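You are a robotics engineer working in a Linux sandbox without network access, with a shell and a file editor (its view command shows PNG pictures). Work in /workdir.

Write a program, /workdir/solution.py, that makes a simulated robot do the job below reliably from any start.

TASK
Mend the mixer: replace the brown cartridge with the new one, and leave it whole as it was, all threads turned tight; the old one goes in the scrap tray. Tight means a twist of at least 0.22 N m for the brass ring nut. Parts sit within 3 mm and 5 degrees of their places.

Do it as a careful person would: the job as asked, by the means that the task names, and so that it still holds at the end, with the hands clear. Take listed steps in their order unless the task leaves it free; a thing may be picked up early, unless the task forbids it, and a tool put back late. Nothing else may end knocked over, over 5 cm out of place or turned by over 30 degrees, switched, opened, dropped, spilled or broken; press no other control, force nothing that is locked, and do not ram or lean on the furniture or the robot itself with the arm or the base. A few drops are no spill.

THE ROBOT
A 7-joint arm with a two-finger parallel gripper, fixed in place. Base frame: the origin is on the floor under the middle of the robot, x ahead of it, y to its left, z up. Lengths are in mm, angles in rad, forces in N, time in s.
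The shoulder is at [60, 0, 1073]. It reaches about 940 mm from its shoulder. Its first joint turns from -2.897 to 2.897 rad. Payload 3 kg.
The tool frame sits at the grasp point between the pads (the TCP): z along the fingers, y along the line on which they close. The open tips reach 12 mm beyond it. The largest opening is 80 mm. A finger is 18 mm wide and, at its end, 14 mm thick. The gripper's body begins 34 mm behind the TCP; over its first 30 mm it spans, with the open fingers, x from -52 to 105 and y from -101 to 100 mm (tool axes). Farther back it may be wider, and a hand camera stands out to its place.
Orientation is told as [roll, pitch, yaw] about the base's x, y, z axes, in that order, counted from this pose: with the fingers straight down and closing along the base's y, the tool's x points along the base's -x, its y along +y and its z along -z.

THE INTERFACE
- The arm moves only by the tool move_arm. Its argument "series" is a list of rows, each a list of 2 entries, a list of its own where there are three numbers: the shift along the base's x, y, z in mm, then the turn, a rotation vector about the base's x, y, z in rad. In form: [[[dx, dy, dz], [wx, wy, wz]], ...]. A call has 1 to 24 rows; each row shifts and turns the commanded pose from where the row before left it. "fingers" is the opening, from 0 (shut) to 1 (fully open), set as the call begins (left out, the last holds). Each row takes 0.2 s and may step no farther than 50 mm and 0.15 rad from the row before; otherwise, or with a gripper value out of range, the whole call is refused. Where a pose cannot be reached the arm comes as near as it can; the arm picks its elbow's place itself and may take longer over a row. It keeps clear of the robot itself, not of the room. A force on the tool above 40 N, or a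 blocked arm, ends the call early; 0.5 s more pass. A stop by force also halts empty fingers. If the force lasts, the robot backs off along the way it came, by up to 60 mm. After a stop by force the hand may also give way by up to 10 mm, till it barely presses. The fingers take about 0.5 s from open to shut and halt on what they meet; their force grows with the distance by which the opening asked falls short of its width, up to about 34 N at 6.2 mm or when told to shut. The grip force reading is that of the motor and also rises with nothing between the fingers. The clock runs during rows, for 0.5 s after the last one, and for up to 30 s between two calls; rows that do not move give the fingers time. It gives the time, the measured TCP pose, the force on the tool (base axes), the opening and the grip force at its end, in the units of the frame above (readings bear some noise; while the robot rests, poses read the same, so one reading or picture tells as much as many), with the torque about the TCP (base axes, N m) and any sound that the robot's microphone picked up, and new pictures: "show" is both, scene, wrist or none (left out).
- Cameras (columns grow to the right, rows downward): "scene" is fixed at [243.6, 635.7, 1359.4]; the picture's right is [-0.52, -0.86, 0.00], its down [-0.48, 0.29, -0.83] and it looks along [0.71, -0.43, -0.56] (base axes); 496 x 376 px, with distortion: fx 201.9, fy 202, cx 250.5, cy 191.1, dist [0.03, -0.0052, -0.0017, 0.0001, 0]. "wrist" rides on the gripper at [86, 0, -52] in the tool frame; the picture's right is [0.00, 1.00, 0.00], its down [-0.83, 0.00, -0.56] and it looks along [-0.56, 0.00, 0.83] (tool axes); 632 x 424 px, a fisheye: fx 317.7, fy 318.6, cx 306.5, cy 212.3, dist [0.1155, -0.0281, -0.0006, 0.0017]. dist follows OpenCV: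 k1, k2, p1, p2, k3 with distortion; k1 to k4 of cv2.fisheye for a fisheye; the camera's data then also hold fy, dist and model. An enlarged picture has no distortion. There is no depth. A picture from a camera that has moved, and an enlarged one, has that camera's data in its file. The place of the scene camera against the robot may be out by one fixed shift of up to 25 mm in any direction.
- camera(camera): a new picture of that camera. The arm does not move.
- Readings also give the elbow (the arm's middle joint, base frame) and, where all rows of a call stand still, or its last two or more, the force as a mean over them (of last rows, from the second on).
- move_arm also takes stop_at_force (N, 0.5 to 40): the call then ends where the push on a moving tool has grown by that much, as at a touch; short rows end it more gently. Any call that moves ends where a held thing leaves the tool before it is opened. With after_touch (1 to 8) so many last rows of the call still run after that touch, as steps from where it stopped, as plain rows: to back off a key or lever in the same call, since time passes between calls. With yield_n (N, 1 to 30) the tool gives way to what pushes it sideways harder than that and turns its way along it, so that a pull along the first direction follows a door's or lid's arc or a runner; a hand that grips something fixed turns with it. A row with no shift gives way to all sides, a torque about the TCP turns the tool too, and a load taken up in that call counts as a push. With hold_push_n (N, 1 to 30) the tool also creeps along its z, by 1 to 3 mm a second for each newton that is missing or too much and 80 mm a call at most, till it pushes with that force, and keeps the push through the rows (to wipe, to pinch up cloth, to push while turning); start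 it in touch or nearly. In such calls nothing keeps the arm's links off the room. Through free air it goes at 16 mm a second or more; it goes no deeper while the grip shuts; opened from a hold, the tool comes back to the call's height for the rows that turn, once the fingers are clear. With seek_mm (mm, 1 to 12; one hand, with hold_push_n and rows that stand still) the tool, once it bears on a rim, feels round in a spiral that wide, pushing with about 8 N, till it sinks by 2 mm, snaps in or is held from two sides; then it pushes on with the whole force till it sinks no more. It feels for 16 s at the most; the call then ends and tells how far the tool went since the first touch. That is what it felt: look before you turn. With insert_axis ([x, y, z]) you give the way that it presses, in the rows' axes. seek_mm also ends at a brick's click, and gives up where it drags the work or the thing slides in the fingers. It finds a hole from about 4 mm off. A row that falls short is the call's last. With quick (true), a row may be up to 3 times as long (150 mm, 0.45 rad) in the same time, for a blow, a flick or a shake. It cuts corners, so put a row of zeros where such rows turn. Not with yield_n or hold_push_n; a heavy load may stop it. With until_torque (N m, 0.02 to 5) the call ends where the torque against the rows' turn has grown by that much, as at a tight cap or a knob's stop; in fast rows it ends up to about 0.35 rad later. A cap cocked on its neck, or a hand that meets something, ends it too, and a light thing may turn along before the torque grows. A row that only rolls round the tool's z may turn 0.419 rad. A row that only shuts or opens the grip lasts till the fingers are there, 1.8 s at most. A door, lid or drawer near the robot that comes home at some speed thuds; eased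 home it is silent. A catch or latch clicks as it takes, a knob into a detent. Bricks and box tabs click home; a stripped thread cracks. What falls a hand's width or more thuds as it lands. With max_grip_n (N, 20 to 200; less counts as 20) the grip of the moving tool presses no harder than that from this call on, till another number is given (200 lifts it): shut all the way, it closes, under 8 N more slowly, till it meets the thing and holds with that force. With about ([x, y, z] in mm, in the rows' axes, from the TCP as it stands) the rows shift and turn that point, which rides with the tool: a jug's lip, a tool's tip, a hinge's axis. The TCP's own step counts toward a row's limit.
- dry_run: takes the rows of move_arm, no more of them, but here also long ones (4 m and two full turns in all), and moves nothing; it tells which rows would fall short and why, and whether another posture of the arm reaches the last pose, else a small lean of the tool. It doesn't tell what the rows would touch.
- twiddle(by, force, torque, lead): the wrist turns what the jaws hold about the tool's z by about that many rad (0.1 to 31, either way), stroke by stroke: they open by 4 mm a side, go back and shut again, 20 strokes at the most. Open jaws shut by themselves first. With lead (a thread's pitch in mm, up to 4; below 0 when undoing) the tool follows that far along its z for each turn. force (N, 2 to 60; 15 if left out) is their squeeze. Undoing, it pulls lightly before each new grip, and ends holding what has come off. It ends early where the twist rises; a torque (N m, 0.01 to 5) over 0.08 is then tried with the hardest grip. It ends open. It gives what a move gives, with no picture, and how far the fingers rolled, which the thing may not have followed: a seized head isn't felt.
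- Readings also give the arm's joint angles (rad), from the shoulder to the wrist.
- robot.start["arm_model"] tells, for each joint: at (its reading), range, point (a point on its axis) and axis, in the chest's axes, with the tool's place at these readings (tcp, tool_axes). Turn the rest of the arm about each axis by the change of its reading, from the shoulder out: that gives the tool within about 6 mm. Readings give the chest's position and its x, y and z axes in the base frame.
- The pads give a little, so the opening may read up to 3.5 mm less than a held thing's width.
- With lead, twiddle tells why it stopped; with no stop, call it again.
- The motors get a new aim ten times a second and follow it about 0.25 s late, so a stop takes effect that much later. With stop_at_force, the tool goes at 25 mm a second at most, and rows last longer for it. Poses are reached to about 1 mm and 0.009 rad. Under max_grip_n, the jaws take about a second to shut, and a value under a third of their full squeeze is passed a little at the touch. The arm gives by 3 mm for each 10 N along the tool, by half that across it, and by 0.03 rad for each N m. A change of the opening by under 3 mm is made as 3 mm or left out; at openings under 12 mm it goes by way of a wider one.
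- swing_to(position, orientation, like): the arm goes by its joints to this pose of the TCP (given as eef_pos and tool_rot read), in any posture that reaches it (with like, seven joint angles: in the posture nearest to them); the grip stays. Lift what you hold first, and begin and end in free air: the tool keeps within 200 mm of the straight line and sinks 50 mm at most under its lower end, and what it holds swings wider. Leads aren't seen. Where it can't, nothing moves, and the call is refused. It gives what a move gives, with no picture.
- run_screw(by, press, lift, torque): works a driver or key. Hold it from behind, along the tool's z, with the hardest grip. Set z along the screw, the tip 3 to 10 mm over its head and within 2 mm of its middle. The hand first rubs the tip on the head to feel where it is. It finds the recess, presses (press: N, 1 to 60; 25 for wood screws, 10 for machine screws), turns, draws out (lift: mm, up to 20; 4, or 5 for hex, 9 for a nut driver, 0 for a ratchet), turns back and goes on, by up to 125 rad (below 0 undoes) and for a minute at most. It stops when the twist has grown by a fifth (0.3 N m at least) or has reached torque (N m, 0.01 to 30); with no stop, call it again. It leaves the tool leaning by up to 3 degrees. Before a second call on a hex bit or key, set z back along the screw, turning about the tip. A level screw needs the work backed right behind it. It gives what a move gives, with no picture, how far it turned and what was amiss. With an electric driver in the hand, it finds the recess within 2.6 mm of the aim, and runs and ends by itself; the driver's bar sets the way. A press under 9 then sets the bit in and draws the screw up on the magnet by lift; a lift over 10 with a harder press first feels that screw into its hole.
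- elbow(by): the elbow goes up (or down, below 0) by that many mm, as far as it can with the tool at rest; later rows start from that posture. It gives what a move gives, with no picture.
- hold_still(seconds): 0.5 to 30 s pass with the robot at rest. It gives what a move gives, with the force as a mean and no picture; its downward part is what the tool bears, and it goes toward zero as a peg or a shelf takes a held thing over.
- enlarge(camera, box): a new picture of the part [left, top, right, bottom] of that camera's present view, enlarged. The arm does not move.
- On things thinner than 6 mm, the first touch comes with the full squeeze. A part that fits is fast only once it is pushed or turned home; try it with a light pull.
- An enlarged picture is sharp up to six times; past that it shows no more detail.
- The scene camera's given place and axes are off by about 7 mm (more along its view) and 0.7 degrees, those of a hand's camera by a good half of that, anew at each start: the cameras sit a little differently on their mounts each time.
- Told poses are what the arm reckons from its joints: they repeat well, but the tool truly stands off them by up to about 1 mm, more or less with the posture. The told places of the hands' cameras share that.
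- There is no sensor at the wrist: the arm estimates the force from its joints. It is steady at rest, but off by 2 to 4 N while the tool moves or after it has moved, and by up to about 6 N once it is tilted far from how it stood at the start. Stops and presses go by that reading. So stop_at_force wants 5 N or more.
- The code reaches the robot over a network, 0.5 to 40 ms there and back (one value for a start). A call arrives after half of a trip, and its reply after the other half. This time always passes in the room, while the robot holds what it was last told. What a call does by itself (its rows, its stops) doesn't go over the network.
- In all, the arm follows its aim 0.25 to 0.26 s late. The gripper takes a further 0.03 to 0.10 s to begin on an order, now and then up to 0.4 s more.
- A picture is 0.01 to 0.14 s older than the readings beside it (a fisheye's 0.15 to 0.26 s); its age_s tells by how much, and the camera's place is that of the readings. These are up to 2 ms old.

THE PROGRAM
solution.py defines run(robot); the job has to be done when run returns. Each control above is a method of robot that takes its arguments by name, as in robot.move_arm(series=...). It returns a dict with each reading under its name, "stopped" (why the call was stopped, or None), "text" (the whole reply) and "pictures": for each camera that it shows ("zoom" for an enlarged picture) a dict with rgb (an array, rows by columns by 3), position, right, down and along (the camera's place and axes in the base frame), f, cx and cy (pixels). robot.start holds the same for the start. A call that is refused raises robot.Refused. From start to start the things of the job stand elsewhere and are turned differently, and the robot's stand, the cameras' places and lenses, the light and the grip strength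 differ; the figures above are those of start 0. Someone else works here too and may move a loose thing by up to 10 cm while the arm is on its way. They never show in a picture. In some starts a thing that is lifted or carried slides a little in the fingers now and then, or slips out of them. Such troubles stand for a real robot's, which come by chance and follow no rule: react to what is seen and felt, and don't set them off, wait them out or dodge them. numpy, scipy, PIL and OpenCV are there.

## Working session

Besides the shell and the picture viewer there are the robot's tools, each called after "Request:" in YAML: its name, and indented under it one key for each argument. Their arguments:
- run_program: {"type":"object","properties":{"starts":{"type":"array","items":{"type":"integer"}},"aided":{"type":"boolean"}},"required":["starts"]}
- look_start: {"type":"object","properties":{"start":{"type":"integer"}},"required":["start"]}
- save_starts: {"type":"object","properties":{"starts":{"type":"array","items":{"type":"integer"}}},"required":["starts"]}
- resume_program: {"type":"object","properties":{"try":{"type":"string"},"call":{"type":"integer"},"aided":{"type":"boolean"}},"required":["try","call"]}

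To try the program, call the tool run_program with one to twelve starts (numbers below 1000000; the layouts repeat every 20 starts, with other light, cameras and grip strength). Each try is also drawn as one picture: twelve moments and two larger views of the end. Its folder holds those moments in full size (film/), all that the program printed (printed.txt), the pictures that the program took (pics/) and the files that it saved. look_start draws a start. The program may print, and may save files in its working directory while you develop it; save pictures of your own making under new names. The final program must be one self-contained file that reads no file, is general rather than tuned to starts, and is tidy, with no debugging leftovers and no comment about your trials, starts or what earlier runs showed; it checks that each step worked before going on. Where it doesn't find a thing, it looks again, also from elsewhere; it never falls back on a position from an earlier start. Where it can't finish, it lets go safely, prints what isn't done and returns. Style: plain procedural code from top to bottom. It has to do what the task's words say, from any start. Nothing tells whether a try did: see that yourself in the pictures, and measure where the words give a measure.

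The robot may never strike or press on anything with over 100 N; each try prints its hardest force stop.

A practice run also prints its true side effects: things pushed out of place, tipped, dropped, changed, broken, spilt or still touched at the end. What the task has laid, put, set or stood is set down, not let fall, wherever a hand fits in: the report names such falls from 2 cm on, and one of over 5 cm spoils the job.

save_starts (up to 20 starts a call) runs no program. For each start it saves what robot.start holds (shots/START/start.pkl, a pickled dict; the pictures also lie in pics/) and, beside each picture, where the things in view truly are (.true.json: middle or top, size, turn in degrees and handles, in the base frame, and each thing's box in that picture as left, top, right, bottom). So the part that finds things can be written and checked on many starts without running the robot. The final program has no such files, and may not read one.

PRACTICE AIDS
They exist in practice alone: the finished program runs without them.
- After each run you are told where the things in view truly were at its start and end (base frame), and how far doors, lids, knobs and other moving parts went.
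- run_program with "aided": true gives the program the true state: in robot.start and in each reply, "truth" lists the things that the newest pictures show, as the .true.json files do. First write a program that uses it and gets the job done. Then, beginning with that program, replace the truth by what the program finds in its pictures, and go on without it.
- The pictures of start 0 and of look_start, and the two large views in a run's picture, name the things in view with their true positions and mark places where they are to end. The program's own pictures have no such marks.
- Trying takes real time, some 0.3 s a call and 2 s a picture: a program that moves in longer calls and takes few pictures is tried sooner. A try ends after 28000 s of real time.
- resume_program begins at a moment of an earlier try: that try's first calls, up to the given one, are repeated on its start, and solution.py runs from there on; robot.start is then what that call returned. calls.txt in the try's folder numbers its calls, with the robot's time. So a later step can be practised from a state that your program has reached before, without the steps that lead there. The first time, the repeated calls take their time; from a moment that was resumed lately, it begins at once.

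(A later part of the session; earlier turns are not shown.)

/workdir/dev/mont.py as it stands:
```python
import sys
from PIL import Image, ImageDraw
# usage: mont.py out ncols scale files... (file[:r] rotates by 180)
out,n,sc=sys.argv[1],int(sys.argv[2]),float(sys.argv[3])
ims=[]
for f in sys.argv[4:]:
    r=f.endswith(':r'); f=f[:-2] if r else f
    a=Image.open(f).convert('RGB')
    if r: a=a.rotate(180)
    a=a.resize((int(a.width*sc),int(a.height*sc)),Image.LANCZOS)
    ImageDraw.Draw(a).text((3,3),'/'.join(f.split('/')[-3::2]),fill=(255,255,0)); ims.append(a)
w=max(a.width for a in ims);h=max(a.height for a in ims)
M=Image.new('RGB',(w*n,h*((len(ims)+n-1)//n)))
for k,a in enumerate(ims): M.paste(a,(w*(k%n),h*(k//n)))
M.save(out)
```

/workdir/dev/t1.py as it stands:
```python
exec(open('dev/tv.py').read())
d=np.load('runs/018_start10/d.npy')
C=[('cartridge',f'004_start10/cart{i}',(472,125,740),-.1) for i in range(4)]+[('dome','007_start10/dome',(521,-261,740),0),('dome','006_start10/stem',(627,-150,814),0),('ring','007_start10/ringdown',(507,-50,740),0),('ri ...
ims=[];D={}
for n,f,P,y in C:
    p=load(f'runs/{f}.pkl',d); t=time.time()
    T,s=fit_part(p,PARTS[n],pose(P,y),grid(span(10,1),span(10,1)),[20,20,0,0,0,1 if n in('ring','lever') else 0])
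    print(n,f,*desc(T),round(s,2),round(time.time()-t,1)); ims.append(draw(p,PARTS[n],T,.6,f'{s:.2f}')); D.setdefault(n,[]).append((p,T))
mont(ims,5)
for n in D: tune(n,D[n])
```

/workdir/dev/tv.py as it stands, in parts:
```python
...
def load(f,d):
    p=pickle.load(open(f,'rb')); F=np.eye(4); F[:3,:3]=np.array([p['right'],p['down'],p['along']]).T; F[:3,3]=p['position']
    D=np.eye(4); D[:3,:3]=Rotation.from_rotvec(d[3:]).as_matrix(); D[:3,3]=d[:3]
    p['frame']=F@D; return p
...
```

```bash
cd /workdir && python dev/t1.py; ls runs/018_start14 runs/018_start14/* | head -60; cat runs/018_start14/calls.txt | head
```

```text
cartridge 004_start10/cart0 [470.53 125.68 740.  ] [ 0.   0.  -5.7] 0.38 0.4
cartridge 004_start10/cart1 [470.89 125.66 740.  ] [ 0.   0.  -5.7] 0.4 0.7
cartridge 004_start10/cart2 [471.15 125.61 740.  ] [ 0.   0.  -5.7] 0.43 0.6
cartridge 004_start10/cart3 [470.68 125.19 740.  ] [ 0.   0.  -5.7] 0.39 0.4
dome 007_start10/dome [ 520.03 -260.08  740.  ] [0. 0. 0.] 0.33 0.6
dome 006_start10/stem [ 628.26 -147.95  814.  ] [0. 0. 0.] 0.25 0.7
ring 007_start10/ringdown [508.9  -49.17 740.  ] [0.  0.  0.3] 0.6 0.8
ring 007_start10/ring [ 627.93 -150.03  832.  ] [0.  0.  0.3] 0.45 0.8
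nut 007_start10/nut [ 627.53 -149.11  816.  ] [0. 0. 0.] 0.32 0.8
nut 011_start10/nutdown [630.64  58.71 740.  ] [0. 0. 0.] 0.3 0.5
body 012_start10/bore [ 627.32 -149.87  740.  ] [0. 0. 0.] 0.47 0.8
lever 018_start10/cal1 [ 627.69 -149.71  848.  ] [0.  0.  0.2] 0.49 0.8
lever 018_start10/cal2 [ 627.59 -149.42  848.  ] [0.  0.  1.6] 0.45 0.9
lever 018_start10/cal4 [ 627.55 -149.47  848.  ] [0.  0.  0.3] 0.56 0.8
lever 018_start10/cal6 [ 627.29 -149.62  848.  ] [0.  0.  0.6] 0.52 0.7
cartridge 1 [17.5  0. ] -> [17.25  0.8 ] 0.71  z fixed: 17.0 0.59  now 0.35
cartridge 2 [17.5  6. ] -> [17.   6.8] 0.45  z fixed: 17.0 0.3  now 0.15
cartridge 3 [17.5 30.2] -> [17.55 30.45] 0.73  z fixed: 17.5 0.69  now 0.69
cartridge 4 [16.7 31. ] -> [17.1  31.55] 0.5  z fixed: 16.9 0.43  now 0.25
cartridge 6 [12.  45.2] -> [12.5 46. ] 0.7  z fixed: 12.15 0.35  now 0.3
cartridge 7 [11.2 46. ] -> [11.4 46.8] 0.34  z fixed: 11.0 0.17  now 0.15
dome 0 [24.  0.] -> [23.6  0.8] 0.26  z fixed: 24.2 0.24  now 0.21
dome 1 [26.  0.] -> [26.05 -0.8 ] 0.09  z fixed: 26.2 0.07  now 0.06
dome 2 [26. 19.] -> [25.9 18.4] 0.33  z fixed: 26.0 0.32  now 0.32
dome 3 [19.7 31. ] -> [19.85 30.95] 0.26  z fixed: 19.85 0.26  now 0.21
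dome 4 [17.3 31. ] -> [17.25 30.9 ] 0.41  z fixed: 17.25 0.4  now 0.4
ring 0 [12.8  0. ] -> [12.75  0.55] 0.37  z fixed: 13.05 0.31  now 0.17
ring 1 [16.6  0. ] -> [16.75  0.05] 0.77  z fixed: 16.75 0.76  now 0.56
ring 2 [16.6  9.5] -> [16.8   9.65] 0.76  z fixed: 16.8 0.67  now 0.41
ring 3 [16.1 10. ] -> [16.3 10.3] 0.54  z fixed: 16.6 0.41  now 0.26
ring 4 [13.5 10. ] -> [13.45 10.3 ] 0.6  z fixed: 13.5 0.46  now 0.46
ring 5 [12.8  9.3] -> [12.7   9.35] 0.57  z fixed: 12.7 0.56  now 0.48
nut 1 [23.5  0. ] -> [23.5  0. ] 0.34  z fixed: 23.5 0.34  now 0.34
nut 2 [23.5 15.3] -> [23.8 16.1] 0.4  z fixed: 23.5 0.3  now 0.3
nut 3 [22.9 16. ] -> [23.4 16.8] 0.32  z fixed: 23.0 0.2  now 0.18
nut 4 [12.6 16. ] -> [12.7 16.8] 0.38  z fixed: 12.4 0.35  now 0.27
nut 5 [12.6 13. ] -> [13.1 13.8] 0.22  z fixed: 13.1 0.12  now 0.07
body 2 [25.  73.4] -> [25.1  73.95] 0.83  z fixed: 24.95 0.69  now 0.68
body 3 [24.4 74. ] -> [24.55 74.4 ] 0.79  z fixed: 24.5 0.6  now 0.55
body 5 [20.5 83.5] -> [20.65 83.85] 0.75  z fixed: 20.6 0.5  now 0.44
body 6 [20. 84.] -> [20.15 84.5 ] 0.68  z fixed: 20.5 0.44  now 0.34
body 7 [18.7 84. ] -> [19.05 84.45] 0.63  z fixed: 18.2 0.29  now 0.12
body 8 [17.8 83. ] -> [18.   83.45] 0.71  z fixed: 18.25 0.42  now 0.33
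lever 1 [20.  0.] -> [20.5 -0.8] 0.48  z fixed: 19.8 0.36  now 0.32
lever 3 [20.2 24.2] -> [20.4  23.95] 0.67  z fixed: 20.35 0.64  now 0.57
runs/018_start14/cal0.pkl
runs/018_start14/cal0.png
runs/018_start14/cal1.pkl
runs/018_start14/cal1.png
runs/018_start14/cal10.pkl
runs/018_start14/cal10.png
runs/018_start14/cal2.pkl
runs/018_start14/cal2.png
runs/018_start14/cal3.pkl
runs/018_start14/cal3.png
runs/018_start14/cal4.pkl
runs/018_start14/cal4.png
runs/018_start14/cal5.pkl
runs/018_start14/cal5.png
runs/018_start14/cal6.pkl
runs/018_start14/cal6.png
runs/018_start14/cal7.pkl
runs/018_start14/cal7.png
runs/018_start14/cal8.pkl
runs/018_start14/cal8.png
runs/018_start14/cal9.pkl
runs/018_start14/cal9.png
runs/018_start14/calls.txt
runs/018_start14/d.npy
runs/018_start14/film.png
runs/018_start14/printed.txt
runs/018_start14/solution.py
runs/018_start14/survey0.pkl
runs/018_start14/survey1.pkl
runs/018_start14/survey2.pkl

runs/018_start14:
cal0.pkl
cal0.png
cal1.pkl
cal1.png
cal10.pkl
cal10.png
cal2.pkl
cal2.png
cal3.pkl
cal3.png
cal4.pkl
cal4.png
cal5.pkl
cal5.png
cal6.pkl
cal6.png
cal7.pkl
cal7.png
cal8.pkl
cal8.png
cal9.pkl
cal9.png
calls.txt
d.npy
film
film.png
pics
printed.txt
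1 2.1 s move_arm
2 4.0 s move_arm
3 6.8 s move_arm
4 8.9 s move_arm
5 8.9 s enlarge
6 10.3 s move_arm
7 10.3 s enlarge
8 13.2 s move_arm
9 13.2 s enlarge
10 15.2 s move_arm
```

View /workdir/pics/m.png

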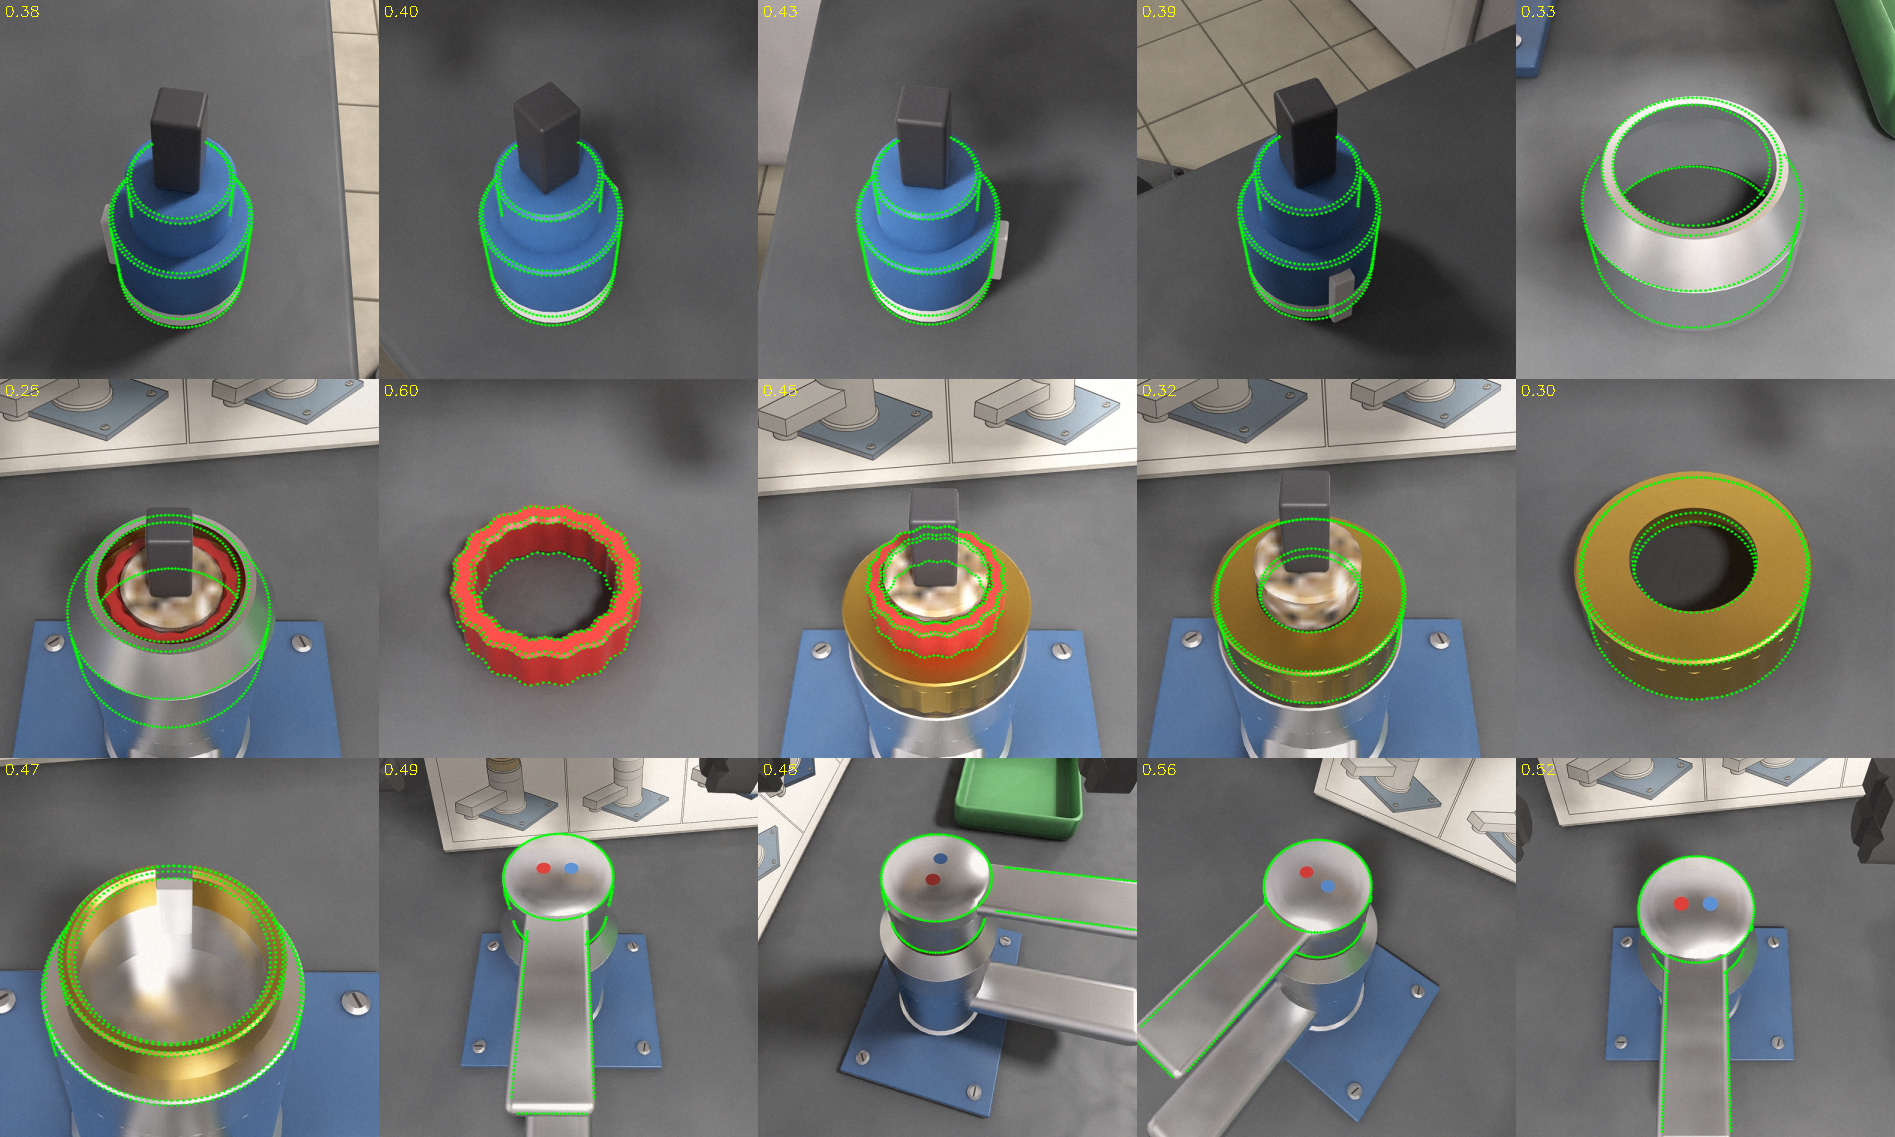

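View /workdir/start0/pics/000_scene.png

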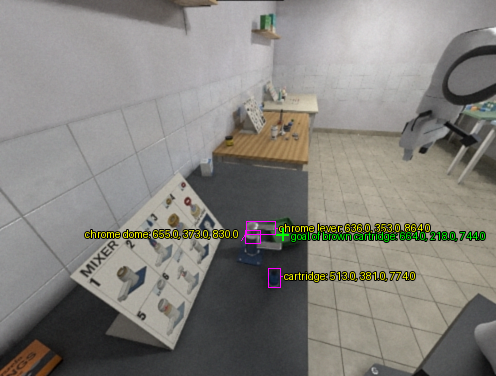

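```bash
cd /workdir && for r in 011 013 014 016 017; do echo "=== $r"; sed -n '/^def run/,$p' runs/${r}_start10/solution.py | cut -c1-260; done
```

```text
=== 011
def run(robot):
    keep(robot.start)
    r=goto(robot,[627.3,-150,900],down(1.75))
    r=goto(robot,[627.3,-150,900],down(0),show='wrist')
    zoom(robot,pos()+[0,0,-8],45,'nutheld')
    r=goto(robot,[630,60,900],down(0))
    r=goto(robot,[630,60,765],down(0)); brief('a',r)
    r=mv(robot,[([0,0,-2],Z)]*10,'down',stop_at_force=6)
    r=mv(robot,[(Z,Z)]*3,'open',fingers=1)
    r=goto(robot,[630,60,820],down(0))
    zoom(robot,[630,60,748],40,'nutdown')
    r=goto(robot,[630,60,900],down(0))
    r=goto(robot,[627,-150,900],down(0),fingers=0.25); peek(robot)
    zoom(robot,pos(),25,'pads')
    zoom(robot,[627,-150,835],45,'old')
    r=goto(robot,[627,-150,858],down(0),fingers=.5); brief('a',r)
    r=goto(robot,[627,-150,858],down(0)); brief('a',r)
    r=mv(robot,[(Z,Z)]*3,'grip',fingers=0,show='wrist')
    for i in range(6):
        r=mv(robot,[([0,0,1],Z)]*2,'pull')
    r=goto(robot,[627,-150,930],down(0),show='wrist');show(r)
    zoom(robot,pos()+[0,0,-30],45,'oldheld')
    zoom(robot,[627,-150,820],35,'bore')
=== 013
def run(robot):
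    keep(robot.start); print(robot.start['text']); print(robot.start['stopped'])
    r=robot.camera(camera='wrist'); show(r,'cart')
    C=np.array(truth(r)['cartridge']['centre']); C[2]=0
    y=np.radians(truth(r)['cartridge']['yaw']+90)
    r=goto(robot,C+[0,0,900],down(y),fingers=.5)
    r=goto(robot,C+[0,0,800],down(y))
    r=goto(robot,C+[0,0,800],down(y)); brief('a',r)
    r=mv(robot,[(Z,Z)]*3,'grip',fingers=0)
    r=goto(robot,C+[0,0,910],down(y)); brief('lift',r)
    r=goto(robot,[627,-150,910],down(0)); brief('carry',r)
    r=goto(robot,[627,-150,892],down(0)); brief('a',r); peek(robot,'cart')
    zoom(robot,pos()+[0,0,-40],55,'newheld')
    for i in range(6):
        r=mv(robot,[([0,0,-2],Z)]*3,'down',stop_at_force=20)
        if r['stopped']: break
    for i in range(4):
        r=mv(robot,[([0,0,-1],Z)]*2,'press')
        if r['force'][2]>22: break
    peek(robot,'cart')
=== 014
def run(robot):
    keep(robot.start)
    r=mv(robot,[([0,0,3],Z)]*2,'relax')
    r=mv(robot,[(Z,Z)]*2,'open',fingers=1)
    r=goto(robot,[627,-150,910],down(0))
    r=goto(robot,[630,60,900],down(0))
    r=robot.camera(camera='wrist'); show(r)
    C=np.array(truth(r)['brass ring nut']['centre']); C[2]=0
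    r=goto(robot,C+[0,0,754],down(0))
    r=goto(robot,C+[0,0,754],down(0)); brief('a',r)
    r=mv(robot,[(Z,Z)]*3,'grip',fingers=0)
    r=goto(robot,C+[0,0,900],down(0)); brief('lift',r)
    r=goto(robot,[627,-150,900],down(0)); brief('carry',r)
    r=goto(robot,[627,-150,855],down(0)); brief('a',r); peek(robot,'nut')
    r=mv(robot,[([0,0,-2],Z)]*14,'down',stop_at_force=8); peek(robot,'nut')
    r=mv(robot,[([0,0,-1],Z)]*2,'press')
    for i in range(6):
        r=mv(robot,[([0,0,-0.03],[0,0,-.125])]*2,'turn')
    peek(robot,'nut')
=== 016
def run(robot):
    keep(robot.start)
    z=833.7
    r=keep(robot.move_arm(series=[[Z,Z]]*2,fingers=.8))
    r=goto(robot,[627.2,-150,z],down(1.2))
    r=goto(robot,[627.2,-150,z],down(1.2))
    r=mv(robot,[(Z,Z)]*3,'grip',fingers=0)
    for k in range(30):
        r=keep(robot.move_arm(series=[[Z,[0,0,-.035]]]*2))
        print(k,r['tool_rot'][2],r['torque'],r['force'],[l for l in r['text'].split('\n') if 'heard' in l],r['stopped'])
        if k%6==5: peek(robot,'nut')
=== 017
def run(robot):
    keep(robot.start)
    r=mv(robot,[(Z,Z)]*2,'open',fingers=1)
    r=goto(robot,[627,-150,910],down(0))
    fetch(robot,'red limit ring',14,1.4)
    r=goto(robot,[627,-150,865],down(0)); peek(robot,'ring')
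    r=mv(robot,[([0,0,-2],Z)]*14,'down',stop_at_force=8); peek(robot,'red')
    r=mv(robot,[(Z,Z)]*2,'open',fingers=1)
    r=goto(robot,[627,-150,910],down(0))
    fetch(robot,'chrome dome',19,-1.3)
    r=goto(robot,[627,-150,870],down(0)); peek(robot,'dome')
    r=mv(robot,[([0,0,-2],Z)]*20,'down',stop_at_force=8); peek(robot,'dome')
    for i in range(8):
        r=mv(robot,[([0,0,-1],Z)]*2,'press')
        if r['force'][2]>25: break
    peek(robot,'dome')
    r=mv(robot,[(Z,Z)]*2,'open',fingers=1)
    r=goto(robot,[627,-150,910],down(0))
    fetch(robot,'chrome lever',20,0)
    r=goto(robot,[627,-150,892],down(0)); peek(robot,'lever')
    r=mv(robot,[([0,0,-2],Z)]*20,'down',stop_at_force=8); peek(robot,'lever')
    for i in range(8):
        r=mv(robot,[([0,0,-1],Z)]*2,'press')
        if r['force'][2]>25: break
    r=mv(robot,[(Z,Z)]*2,'open',fingers=1)
    r=goto(robot,[627,-150,950],down(0)); peek(robot)
```

```bash
cd /workdir && cut -c1-230 runs/017_start10/printed.txt | head -60; python - <<'E'
import json,glob,numpy as np
for s in range(20):
    T={}
    for f in glob.glob(f'shots/{s}/pics/*.true.json'):
        t=json.load(open(f)); t=t.get('things',t) if isinstance(t,dict) else t
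        for x in t: T[x['name']]=x
    M=np.array(T['chrome dome']['centre']); y=np.radians(T['chrome dome']['yaw']+90); R=np.array([[np.cos(y),np.sin(y)],[-np.sin(y),np.cos(y)]])
    o=[]
    for n in('cartridge','scrap tray','tap leaflet'):
        if n in T: x=T[n]; c=x.get('centre',x.get('top')); o.append(f"{n[:5]} {np.round(R@(np.array(c)[:2]-M[:2]))} y{(x.get('yaw',0)-T['chrome dome']['yaw'])%360:.0f}")
    print(s,M[:2],round(np.degrees(y)%360),'az',round(np.degrees(np.arctan2(M[1],M[0]-60))),T['chrome dome']['size'],*o)
E
```

```text
open t 448.2 p [627.2, -149.7, 833.4] rot [0.0, -0.002, 0.494] F [0.0, -1.5, 0.7] T [0.32, 0.12, 0.05] o 79.9 0.0 stop None q7 -0.648
      ['mean force: [0.16, -1.58, 0.64]']
a t 454.2 p [510.3, -49.6, 754.1] rot [0.003, -0.002, 1.395] F [0.3, 0.7, -0.3] T [0.06, 0.09, -0.09] o 79.9 0.0 stop None q7 -1.26
grip t 455.7 p [510.3, -49.6, 754.1] rot [0.003, -0.002, 1.395] F [0.4, 0.6, -0.3] T [0.06, 0.1, -0.08] o 33.0 41.8 stop None q7 -1.26
      ['mean force: [0.33, 0.64, -0.29]']
lift t 457.0 p [508.7, -49.8, 910.2] rot [-0.005, 0.007, 1.405] F [0.5, -0.6, -0.6] T [0.14, 0.1, 0.04] o 33.0 42.1 stop None q7 -1.508
carry t 459.7 p [628.8, -150.4, 910.5] rot [0.005, -0.009, 0.0] F [-0.4, -0.5, 0.5] T [0.19, 0.13, -0.06] o 33.0 42.1 stop None q7 -0.216
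       red limit ring [627.0, -150.0, 856.0] -170.0 1 [850.0, 861.0]
       brass ring nut [627.0, -150.0, 824.0] -38.0 0 [816.0, 832.0]
down t 463.8 p [627.0, -149.9, 845.8] rot [0.0, 0.009, -0.007] F [0.5, 1.5, 0.4] T [-0.02, 0.12, 0.03] o 33.0 41.9 stop stopped in row 12: the force on the tool changed by as much as was ask q7 -0.182
       red limit ring [627.0, -150.0, 837.0] -170.0 0 [832.0, 842.0]
open t 465.1 p [627.1, -149.9, 845.8] rot [0.0, 0.009, -0.007] F [0.6, 1.6, 0.3] T [-0.03, 0.12, 0.02] o 79.6 0.1 stop None q7 -0.182
      ['mean force: [0.5, 1.6, 0.44]']
a t 470.9 p [524.5, -263.3, 768.0] rot [0.054, -0.018, -1.304] F [4.1, -1.1, 33.2] T [0.67, -2.63, -0.03] o 79.6 0.0 stop None q7 0.672
grip t 472.2 p [524.5, -263.5, 768.4] rot [0.049, -0.019, -1.302] F [4.0, -2.3, 34.2] T [0.7, -2.5, -0.03] o 51.3 42.3 stop None q7 0.675
      ['mean force: [3.48, -1.85, 34.18]']
lift t 473.5 p [513.0, -256.0, 891.4] rot [-0.098, 0.035, -1.298] F [-0.2, -0.6, -0.5] T [0.14, 0.06, 0.01] o 51.3 42.1 stop None q7 0.799
carry t 476.0 p [627.3, -149.4, 910.5] rot [0.0, -0.004, -0.007] F [-1.0, 0.2, -0.8] T [0.24, -0.03, 0.05] o 51.0 39.9 stop None q7 -0.211
       chrome dome [623.0, -151.0, 857.0] -21.0 3 [840.0, 874.0]
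down t 478.7 p [627.2, -150.5, 861.4] rot [0.002, 0.003, 0.005] F [0.3, 0.0, 2.3] T [0.17, 0.2, 0.07] o 51.0 40.0 stop stopped in row 8: the force on the tool changed by as much as was aske q7 -0.215
       chrome dome [623.0, -151.0, 849.0] -21.0 3 [832.0, 866.0]
press t 479.6 p [627.3, -150.7, 861.3] rot [0.005, 0.002, 0.007] F [-0.3, -0.1, 5.2] T [0.23, 0.16, 0.07] o 51.0 40.2 stop None q7 -0.22
press t 480.5 p [627.4, -150.8, 861.3] rot [0.007, 0.0, 0.009] F [-1.9, 0.3, 9.3] T [0.32, 0.17, 0.12] o 51.0 39.7 stop None q7 -0.223
press t 481.4 p [627.4, -150.8, 861.2] rot [0.009, -0.003, 0.009] F [-1.2, 0.8, 12.8] T [0.45, 0.14, 0.12] o 51.0 40.1 stop None q7 -0.229
press t 482.3 p [627.6, -151.1, 860.4] rot [0.011, -0.003, 0.009] F [-4.2, 0.4, 16.6] T [0.51, 0.16, 0.16] o 51.0 39.9 stop None q7 -0.23
press t 483.2 p [627.6, -151.6, 859.3] rot [0.011, -0.005, 0.009] F [-2.2, -0.9, 16.5] T [0.46, 0.23, 0.15] o 51.0 39.4 stop None q7 -0.23
press t 484.1 p [627.5, -151.7, 858.8] rot [0.007, -0.003, 0.009] F [-6.3, -0.2, 20.7] T [0.41, 0.27, 0.16] o 51.0 39.9 stop None q7 -0.227
press t 485.0 p [627.6, -151.8, 858.5] rot [0.009, -0.003, 0.009] F [-7.4, -0.1, 23.2] T [0.43, 0.26, 0.17] o 51.0 39.9 stop None q7 -0.227
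press t 485.9 p [627.7, -152.2, 857.6] rot [0.012, -0.005, 0.009] F [-8.3, 0.0, 27.0] T [0.58, 0.21, 0.21] o 51.0 39.4 stop None q7 -0.234
       chrome dome [624.0, -152.0, 847.0] -21.0 2 [830.0, 863.0]
open t 488.0 p [628.2, -152.1, 857.6] rot [0.014, -0.005, 0.009] F [0.6, 0.2, 0.8] T [0.12, 0.13, 0.07] o 79.9 0.1 stop None q7 -0.236
      ['mean force: [0.6, 0.18, 0.99]']
a t 493.6 p [641.9, -20.9, 759.7] rot [0.002, 0.0, 0.005] F [0.3, 0.1, -0.1] T [0.16, 0.08, 0.01] o 79.9 0.1 stop None q7 0.061
grip t 495.1 p [641.6, -20.7, 759.3] rot [0.002, 0.0, 0.005] F [0.2, 0.1, 0.5] T [0.12, 0.06, 0.01] o 40.5 42.0 stop None q7 0.061
      ['mean force: [0.11, 0.05, 0.06]']
lift t 496.4 p [640.0, -20.6, 910.4] rot [-0.002, 0.004, -0.004] F [-0.4, -0.3, 0.1] T [0.12, -0.01, -0.12] o 40.5 41.1 stop None q7 0.019
carry t 497.6 p [626.9, -150.7, 909.8] rot [-0.003, -0.002, -0.004] F [-0.4, -0.2, -0.8] T [0.26, 0.1, -0.08] o 40.5 42.1 stop None q7 -0.225
       chrome lever [599.0, -150.0, 889.0] -90.0 1 [873.0, 905.0]
down t 501.9 p [628.5, -150.1, 868.3] rot [-0.003, -0.002, 0.007] F [-0.8, -0.1, 1.7] T [0.1, 0.01, 0.05] o 40.5 41.2 stop stopped in row 16: the force on the tool changed by as much as was ask q7 -0.225
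       chrome lever [599.0, -150.0, 865.0] -90.0 0 [849.0, 881.0]
press t 502.9 p [628.4, -150.1, 868.2] rot [-0.003, -0.004, 0.007] F [-1.2, 0.2, 4.8] T [0.11, 0.01, 0.03] o 40.5 41.6 stop None q7 -0.227
press t 503.8 p [628.3, -150.2, 868.1] rot [-0.002, -0.005, 0.007] F [-0.8, 0.8, 8.6] T [0.13, 0.05, 0.01] o 40.5 41.0 stop None q7 -0.227
press t 504.7 p [628.5, -150.2, 868.0] rot [-0.003, -0.005, 0.007] F [-1.7, 1.4, 12.3] T [0.13, 0.06, 0.03] o 40.5 41.5 stop None q7 -0.227
press t 505.6 p [628.6, -150.2, 867.9] rot [-0.004, -0.007, 0.007] F [-3.4, 1.9, 16.5] T [0.11, 0.08, 0.02] o 40.5 41.5 stop None q7 -0.227
press t 506.6 p [628.7, -150.1, 867.8] rot [0.0, -0.004, 0.005] F [-5.7, 2.4, 20.3] T [0.1, 0.08, 0.05] o 40.5 41.4 stop None q7 -0.229
press t 507.5 p [628.5, -149.7, 866.8] rot [0.0, -0.004, 0.005] F [-8.1, 3.8, 23.3] T [0.13, 0.1, 0.09] o 40.5 42.2 stop None q7 -0.229
      ['heard: snap']
press t 508.4 p [628.5, -149.7, 866.8] rot [0.0, -0.005, 0.005] F [-8.1, 3.4, 26.9] T [0.13, 0.13, 0.04] o 40.5 41.8 stop None q7 -0.229
open t 509.9 p [629.3, -149.4, 866.0] rot [0.0, -0.005, 0.005] F [-0.5, 0.2, 0.5] T [0.02, 0.01, 0.11] o 79.9 0.1 stop None q7 -0.227
      ['mean force: [-0.96, 0.15, 0.81]']
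       cartridge [628.0, -151.0, 832.0] -90.0 0 [798.0, 866.0]
       red limit ring [627.0, -150.0, 837.0] -172.0 0 [832.0, 842.0]
       brass ring nut [627.0, -150.0, 824.0] -40.0 0 [816.0, 832.0]
       chrome dome [627.0, -150.0, 831.0] -23.0 0 [815.0, 846.0]
       chrome lever [599.0, -150.0, 864.0] -90.0 0 [848.0, 879.0]
       brown cartridge [617.0, -247.0, 774.0] -91.0 0 [740.0, 808.0]
0 [655. 373.] 45 az 32 [52.0, 52.0, 31.0] cartr [-95. 106.] y320 scrap [-103. -116.] y29
1 [585. 443.] 45 az 40 [52.0, 52.0, 31.0] cartr [-131.   80.] y304 scrap [-100. -134.] y34
2 [479. 267.] 45 az 33 [52.0, 52.0, 31.0] cartr [-92. 124.] y105 scrap [-112. -146.] y352
3 [549. 338.] 45 az 35 [52.0, 52.0, 31.0] cartr [-109.  132.] y198 scrap [ -28. -243.] y342
4 [549. 408.] 45 az 40 [52.0, 52.0, 31.0] cartr [-62. 212.] y182 scrap [-103. -163.] y346
5 [620. 408.] 45 az 36 [52.0, 52.0, 31.0] cartr [-42. 170.] y320 scrap [  26. -165.] y330
6 [549. 408.] 45 az 40 [52.0, 52.0, 31.0] cartr [ 28. 187.] y73 scrap [ -57. -156.] y21
7 [655. 302.] 45 az 27 [52.0, 52.0, 31.0] cartr [-121.   83.] y59 scrap [ -76. -117.] y325
8 [655. 373.] 45 az 32 [52.0, 52.0, 31.0] cartr [-79. 109.] y170 scrap [ -22. -155.] y347
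9 [691. 267.] 45 az 23 [52.0, 52.0, 31.0] cartr [-40. 233.] y27 scrap [-110. -255.] y4
10 [ 627. -150.] 0 az -15 [52.0, 52.0, 31.0] cartr [-155.  275.] y354 scrap [ -16. -226.] y5
11 [479. 337.] 45 az 39 [52.0, 52.0, 31.0] cartr [-142.  124.] y10 scrap [ -56. -168.] y354
12 [ 677. -300.] 0 az -26 [52.0, 52.0, 31.0] cartr [-44. 236.] y282 scrap [  52. -214.] y340
13 [549. 267.] 45 az 29 [52.0, 52.0, 31.0] cartr [ 81. 252.] y269 scrap [ -59. -185.] y331
14 [514. 231.] 45 az 27 [52.0, 52.0, 31.0] cartr [-120.  -56.] y172 scrap [  19. -172.] y2
15 [300. 577.] 90 az 67 [52.0, 52.0, 31.0] cartr [-109.  -48.] y98 scrap [   7. -176.] y351
16 [691. 337.] 45 az 28 [52.0, 52.0, 31.0] cartr [ -6. 173.] y137 scrap [ -18. -173.] y10
17 [655. 302.] 45 az 27 [52.0, 52.0, 31.0] cartr [ 35. 144.] y23 scrap [   4. -206.] y347
18 [585. 373.] 45 az 35 [52.0, 52.0, 31.0] cartr [-29. 155.] y226 scrap [  18. -214.] y343
19 [514. 231.] 45 az 27 [52.0, 52.0, 31.0] cartr [-68. 112.] y185 scrap [  64. -187.] y354
```

```bash
cd /workdir && python dev/mont.py pics/w20.png 5 0.6 $(for s in $(seq 0 19); do ls shots/$s/pics/*wrist.png | sed 's/$/:r/'; done)
```

```text
(no output)
```

View /workdir/pics/w20.png

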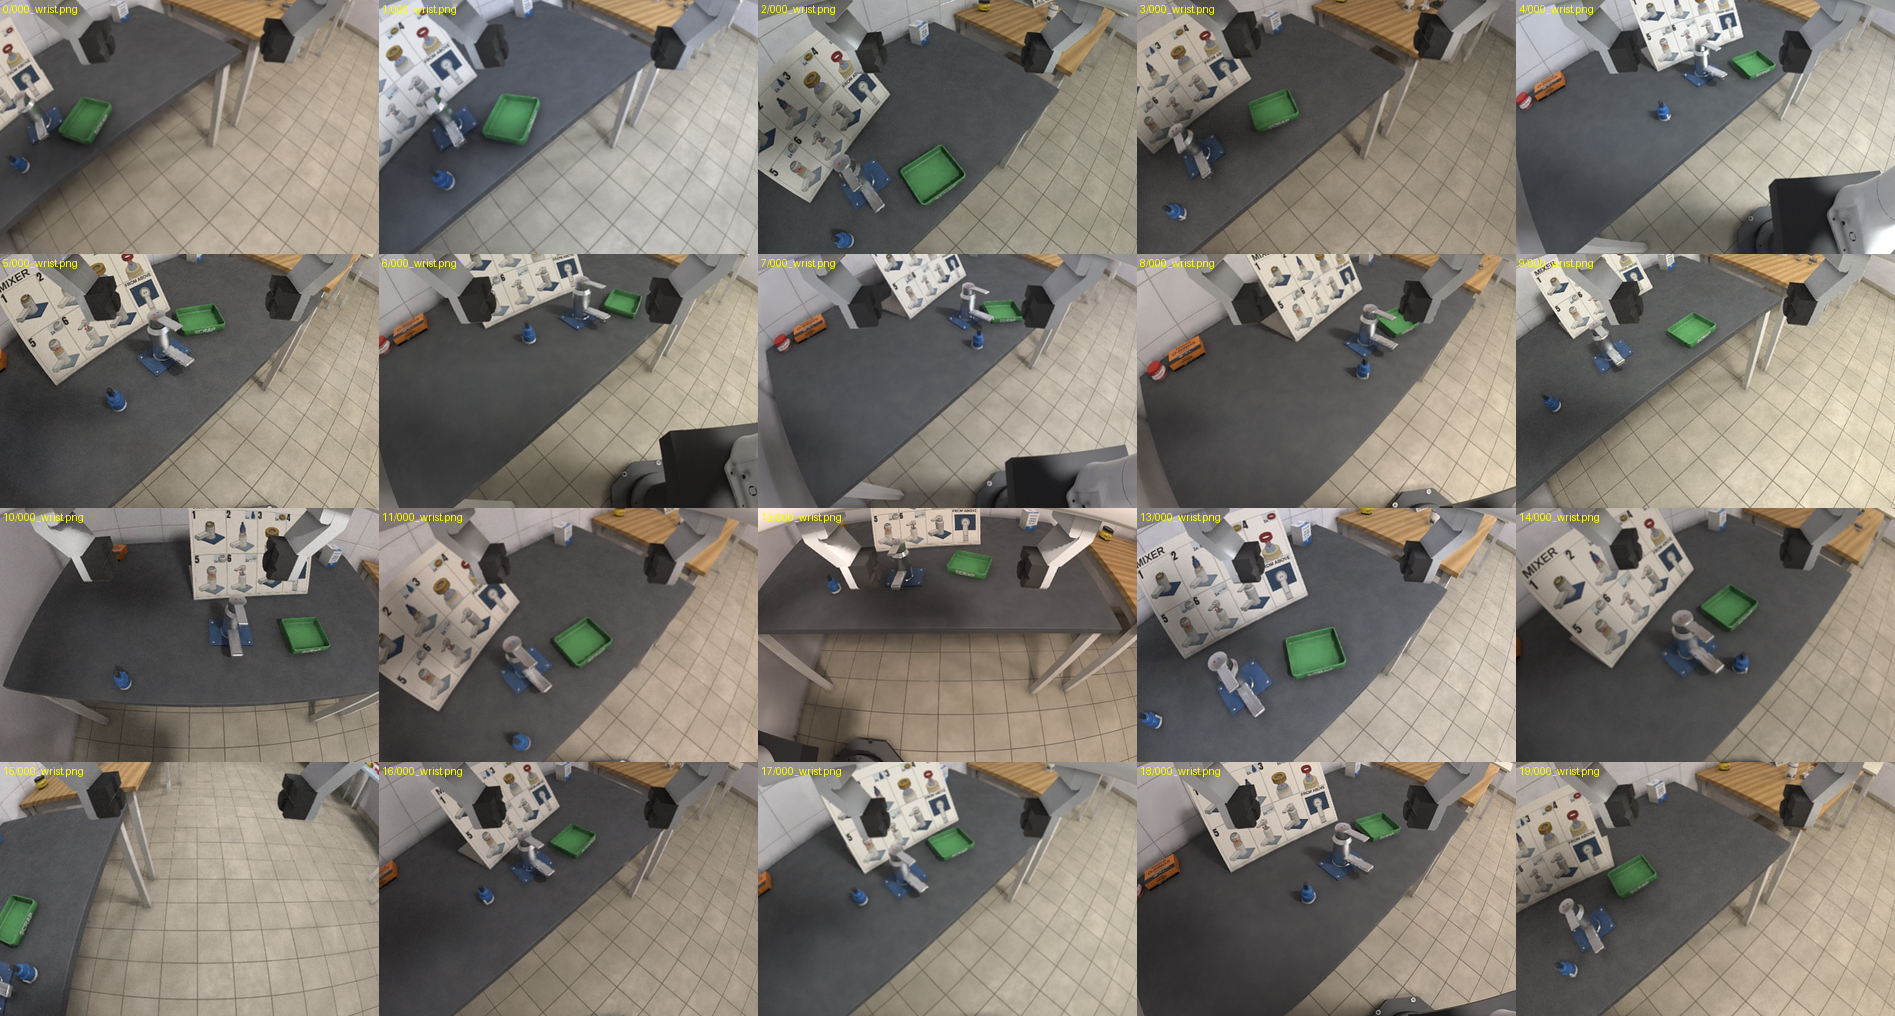

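```bash
cd /workdir && for r in 009 010 015; do echo "=== $r"; sed -n '/^def run/,$p' runs/${r}_start10/solution.py | cut -c1-220; done; cut -c1-200 runs/010_start10/printed.txt | head -70; ls runs/018_start14/pics | head; cat runs/018_start14/pics/*zoom.json | head -40; df -h /workdir
```

```text
=== 009
def run(robot):
    keep(robot.start)
    r=goto(robot,[627,-150,836],down(1.4),fingers=1)
    r=goto(robot,[627,-150,834],down(0)); brief('a',r)
    r=goto(robot,[627,-150,834],down(0)); brief('a',r)
    r=mv(robot,[(Z,Z)]*3,'grip',fingers=0)
    for i in range(5):
        r=mv(robot,[([0,0,0.7],Z)]*2,'pull')
        if r['force'][2]<-15: break
    peek(robot,'nut','brown')
=== 010
def run(robot):
    keep(robot.start)
    r=mv(robot,[([0,0,-1.5],Z)]*2,'relax')
    for k in range(2):
        for i in range(7):
            r=mv(robot,[([0,0,0.03],[0,0,.125])]*2,'turn')
        peek(robot,'nut','brown')
        if k==0:
            z=pos()[2]
            r=mv(robot,[(Z,Z)]*2,'open',fingers=0.8)
            r=goto(robot,[627,-150,z],down(0))
            r=goto(robot,[627,-150,z],down(0))
            r=mv(robot,[(Z,Z)]*3,'grip',fingers=0)
            r=mv(robot,[([0,0,1],Z)]*2,'pull')
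    r=mv(robot,[([0,0,1],Z)]*2,'pull')
    r=mv(robot,[([0,0,1],Z)]*2,'pull')
    peek(robot,'nut','brown')
=== 015
def run(robot):
    keep(robot.start)
    z=834.2
    for k in range(7):
        r=keep(robot.move_arm(series=[[Z,Z]]*2,fingers=.8))
        r=goto(robot,[627.2,-150,z],down(1.2))
        r=goto(robot,[627.2,-150,z],down(1.2))
        r=mv(robot,[(Z,Z)]*3,'grip',fingers=0)
        r=mv(robot,[([0,0,-0.024],[0,0,-.1])]*24,'turn',until_torque=0.3)
        peek(robot,'nut')
        z=max(833.5,z-.57)
        if r['stopped']: break
relax t 230.0 p [626.9, -149.8, 833.5] rot [0.004, 0.004, 0.005] F [-2.1, -0.7, -8.9] T [0.28, -0.11, 0.18] o 47.3 42.0 stop None q7 -0.215
turn t 230.9 p [626.9, -149.8, 833.5] rot [0.004, 0.003, 0.248] F [-0.9, 0.1, -7.7] T [0.22, 0.05, 0.06] o 47.3 41.9 stop None q7 -0.433
turn t 231.8 p [626.9, -149.9, 833.6] rot [0.002, 0.004, 0.506] F [-1.0, -0.4, -8.5] T [0.09, 0.02, 0.03] o 47.3 41.7 stop None q7 -0.663
turn t 232.7 p [627.0, -149.9, 833.7] rot [0.004, 0.0, 0.756] F [-0.7, 0.7, -7.8] T [0.12, 0.03, -0.04] o 47.3 42.3 stop None q7 -0.89
turn t 233.8 p [627.6, -150.1, 837.2] rot [0.002, -0.002, 1.007] F [-0.5, -0.8, -1.3] T [0.29, 0.09, 0.05] o 47.3 42.3 stop None q7 -1.117
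turn t 234.8 p [626.7, -149.5, 835.7] rot [0.003, 0.0, 1.25] F [1.0, -2.4, -1.7] T [0.16, 0.01, -0.03] o 47.3 42.1 stop None q7 -1.333
turn t 235.7 p [627.1, -149.3, 835.8] rot [0.002, 0.004, 1.499] F [0.3, 0.3, -1.4] T [0.04, 0.09, 0.08] o 47.3 42.1 stop None q7 -1.538
turn t 236.6 p [627.5, -149.6, 836.3] rot [0.004, -0.003, 1.757] F [1.4, -1.7, 0.2] T [0.16, 0.35, -0.01] o 47.3 42.3 stop None q7 -1.777
       brass ring nut [627.0, -150.0, 831.0] -38.0 0 [823.0, 839.0]
       brown cartridge [628.0, -150.0, 832.0] -90.0 0 [798.0, 866.0]
open t 237.8 p [627.5, -149.6, 836.3] rot [0.004, -0.003, 1.756] F [1.8, -1.1, 0.4] T [0.2, 0.36, -0.04] o 64.3 0.1 stop None q7 -1.775
      ['mean force: [1.82, -1.14, 0.26]']
grip t 242.8 p [627.4, -150.1, 835.6] rot [-0.002, 0.004, 0.002] F [-0.2, 0.1, 0.0] T [0.1, 0.12, 0.14] o 47.6 41.5 stop None q7 -0.204
      ['mean force: [0.07, 0.59, 0.08]']
pull t 243.8 p [627.4, -149.9, 837.7] rot [-0.002, 0.004, 0.002] F [0.0, -0.1, -1.1] T [0.14, 0.11, 0.09] o 47.6 42.1 stop None q7 -0.206
turn t 244.7 p [627.4, -149.7, 837.3] rot [-0.002, 0.005, 0.251] F [-0.1, 0.3, -1.0] T [0.13, -0.05, 0.08] o 47.6 42.2 stop None q7 -0.428
turn t 245.6 p [627.4, -149.7, 837.6] rot [-0.002, 0.004, 0.501] F [1.1, -0.6, -0.4] T [0.04, 0.12, 0.03] o 47.6 42.4 stop None q7 -0.653
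turn t 246.5 p [627.4, -149.8, 837.5] rot [-0.002, 0.003, 0.75] F [-0.1, 0.1, -1.1] T [0.04, 0.11, 0.11] o 47.6 42.2 stop None q7 -0.876
turn t 247.4 p [627.5, -149.4, 837.3] rot [-0.004, 0.005, 1.0] F [0.9, 0.2, -0.3] T [0.14, 0.2, 0.06] o 47.6 42.3 stop None q7 -1.1
turn t 248.3 p [627.3, -149.8, 837.4] rot [0.002, 0.001, 1.251] F [1.7, 1.1, -0.4] T [0.12, 0.22, -0.02] o 47.6 41.9 stop None q7 -1.332
turn t 249.2 p [627.3, -149.7, 837.5] rot [0.0, 0.002, 1.499] F [1.3, 0.5, -1.0] T [0.22, 0.29, -0.17] o 47.6 42.2 stop None q7 -1.553
turn t 250.1 p [627.4, -149.7, 837.5] rot [0.0, 0.003, 1.749] F [0.7, -0.8, -1.1] T [0.16, 0.19, -0.01] o 47.6 41.5 stop None q7 -1.777
       brass ring nut [627.0, -150.0, 830.0] 64.0 0 [822.0, 838.0]
       brown cartridge [628.0, -150.0, 832.0] -90.0 0 [798.0, 866.0]
pull t 251.0 p [627.4, -149.9, 839.5] rot [0.0, 0.004, 1.747] F [0.2, -0.9, -1.7] T [0.19, 0.09, 0.04] o 47.6 42.1 stop None q7 -1.777
pull t 251.9 p [627.4, -150.2, 841.7] rot [0.0, 0.004, 1.747] F [-0.2, -0.7, -2.0] T [0.16, 0.07, 0.07] o 47.6 42.0 stop None q7 -1.778
       brass ring nut [627.0, -150.0, 834.0] 64.0 0 [826.0, 843.0]
       brown cartridge [628.0, -150.0, 832.0] -90.0 0 [798.0, 866.0]
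000_scene.json
000_scene.png
000_wrist.json
000_wrist.png
001_wrist.json
001_wrist.png
002_wrist.json
002_wrist.png
003_wrist.json
003_wrist.png
{"position": [453.1, 169.9, 1052.1], "right": [-0.7072, 0.7071, -0.0001], "down": [0.5832, 0.5833, 0.5654], "along": [0.3997, 0.3998, -0.8248], "f": 829.7, "cx": 317.5, "cy": 550.9, "age_s": 0.219}{"position": [453.2, 170.0, 977.5], "right": [-0.707, 0.7072, 0.0004], "down": [0.5836, 0.5831, 0.5652], "along": [0.3995, 0.3998, -0.8249], "f": 588.4, "cx": 318.2, "cy": 397.5, "age_s": 0.209}{"position": [438.9, 273.9, 978.1], "right": [0.4894, 0.872, 0.002], "down": [0.7193, -0.4049, 0.5645], "along": [0.4931, -0.2748, -0.8255], "f": 593.4, "cx": 320.6, "cy": 395.8, "age_s": 0.207}{"position": [428.4, 219.0, 1012.7], "right": [-0.1386, 0.9904, 0.003], "down": [0.8169, 0.1125, 0.5658], "along": [0.56, 0.0809, -0.8246], "f": 701.3, "cx": 318.5, "cy": 468.8, "age_s": 0.2}{"position": [502.4, 145.9, 1012.6], "right": [-0.9911, 0.133, -0.0026], "down": [0.1083, 0.8184, 0.5644], "along": [0.0772, 0.5592, -0.8255], "f": 697.5, "cx": 317.1, "cy": 470.5, "age_s": 0.198}{"position": [556.7, 156.3, 977.5], "right": [-0.8703, -0.4925, 0.0001], "down": [-0.4066, 0.7185, 0.5643], "along": [-0.278, 0.4911, -0.8257], "f": 588.0, "cx": 315.8, "cy": 398.4, "age_s": 0.224}{"position": [469.3, 186.3, 1003.9], "right": [-0.7102, 0.7041, 0.0006], "down": [0.6821, 0.6878, 0.2484], "along": [0.1744, 0.1768, -0.9687], "f": 657.9, "cx": 319.6, "cy": 256.9, "age_s": 0.199}{"position": [416.5, 133.4, 949.7], "right": [-0.7089, 0.7053, -0.0003], "down": [0.4377, 0.4402, 0.784], "along": [0.5531, 0.5556, -0.6208], "f": 627.3, "cx": 318.2, "cy": 392.5, "age_s": 0.225}{"position": [466.3, 157.2, 974.6], "right": [-0.6668, 0.6606, 0.3451], "down": [0.7195, 0.4498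, 0.5292], "along": [0.1944, 0.6012, -0.7752], "f": 557.1, "cx": 473.0, "cy": 384.6, "age_s": 0.217}{"position": [440.6, 182.7, 975.0], "right": [-0.6654, 0.663, -0.3432], "down": [0.4468, 0.722, 0.5283], "along": [0.5981, 0.1982, -0.7765], "f": 558.0, "cx": 161.9, "cy": 384.8, "age_s": 0.21}{"position": [453.0, 170.6, 978.1], "right": [-0.7118, 0.7024, -0.0022], "down": [0.5804, 0.59, 0.5613], "along": [0.3956, 0.3983, -0.8276], "f": 591.1, "cx": 319.4, "cy": 395.5, "age_s": 0.201}Filesystem      Size  Used Avail Use% Mounted on
/dev/vda        252G  1.7G   80G   3% /
```

```bash
cd /workdir && python dev/mont.py pics/m.png 4 0.7 runs/007_start10/ringheld.png runs/011_start10/nutheld.png runs/011_start10/oldheld.png runs/013_start10/newheld.png runs/011_start10/old.png runs/011_start10/pads.png runs/018_start14/cal0.png runs/018_start16/cal8.png; python - <<'E'
import json,glob,pickle
for s in (0,13,17):
  for f in glob.glob(f'shots/{s}/pics/*wrist.true.json'):
    t=json.load(open(f)); t=t.get('things',t) if isinstance(t,dict) else t
    for x in t:
        if 'leaf' in x['name'] or 'tray' in x['name']: print(s,x)
p=pickle.load(open('shots/0/start.pkl','rb')); print(p.keys()); print({k:v for k,v in p['pictures']['wrist'].items() if k!='rgb'}); print({k:v for k,v in p['pictures']['scene'].items() if k!='rgb'})
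E
```

```text
0 {'name': 'scrap tray', 'top': [664.0, 218.0, 744.0], 'size': [124.0, 104.0], 'yaw': -16.0}
13 {'name': 'scrap tray', 'top': [638.0, 95.0, 744.0], 'size': [124.0, 104.0], 'yaw': -74.0}
13 {'name': 'scrap tray', 'centre': [638.0, 95.0, 753.0], 'size': [130.0, 110.0, 26.0], 'yaw': -74.0, 'tilt': 0, 'foot_top_z': [740.0, 766.0], 'box': [284, 138, 384, 225]}
17 {'name': 'scrap tray', 'top': [804.0, 159.0, 744.0], 'size': [124.0, 104.0], 'yaw': -58.0}
dict_keys(['stopped', 'text', 'time', 'eef_pos', 'tool_rot', 'force', 'torque', 'opening', 'gripper_force', 'joint angles', 'elbow', 'chest position', 'chest axes', 'pictures', 'arm_model'])
{'position': array([ 369.2,  -85. , 1155.1]), 'right': array([3.4e-03, 1.0e+00, 2.0e-04]), 'down': array([ 0.8282, -0.0029,  0.5603]), 'along': array([ 0.5603, -0.0018, -0.8283]), 'f': 317.7, 'cx': 306.5, 'cy': 212.3, 'fy': 318.6, 'dist': array([ 0.1155, -0.0281, -0.0006,  0.0017]), 'model': 'fisheye', 'age_s': 0.219}
{'position': array([ 243.6,  635.7, 1359.4]), 'right': array([-0.5164, -0.8564,  0.    ]), 'down': array([-0.476 ,  0.287 , -0.8313]), 'along': array([ 0.7119, -0.4292, -0.5558]), 'f': 201.9, 'cx': 250.5, 'cy': 191.1, 'fy': 202.0, 'dist': array([ 0.03  , -0.0052, -0.0017,  0.0001,  0.    ]), 'model': 'radial', 'age_s': 0.061}
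```

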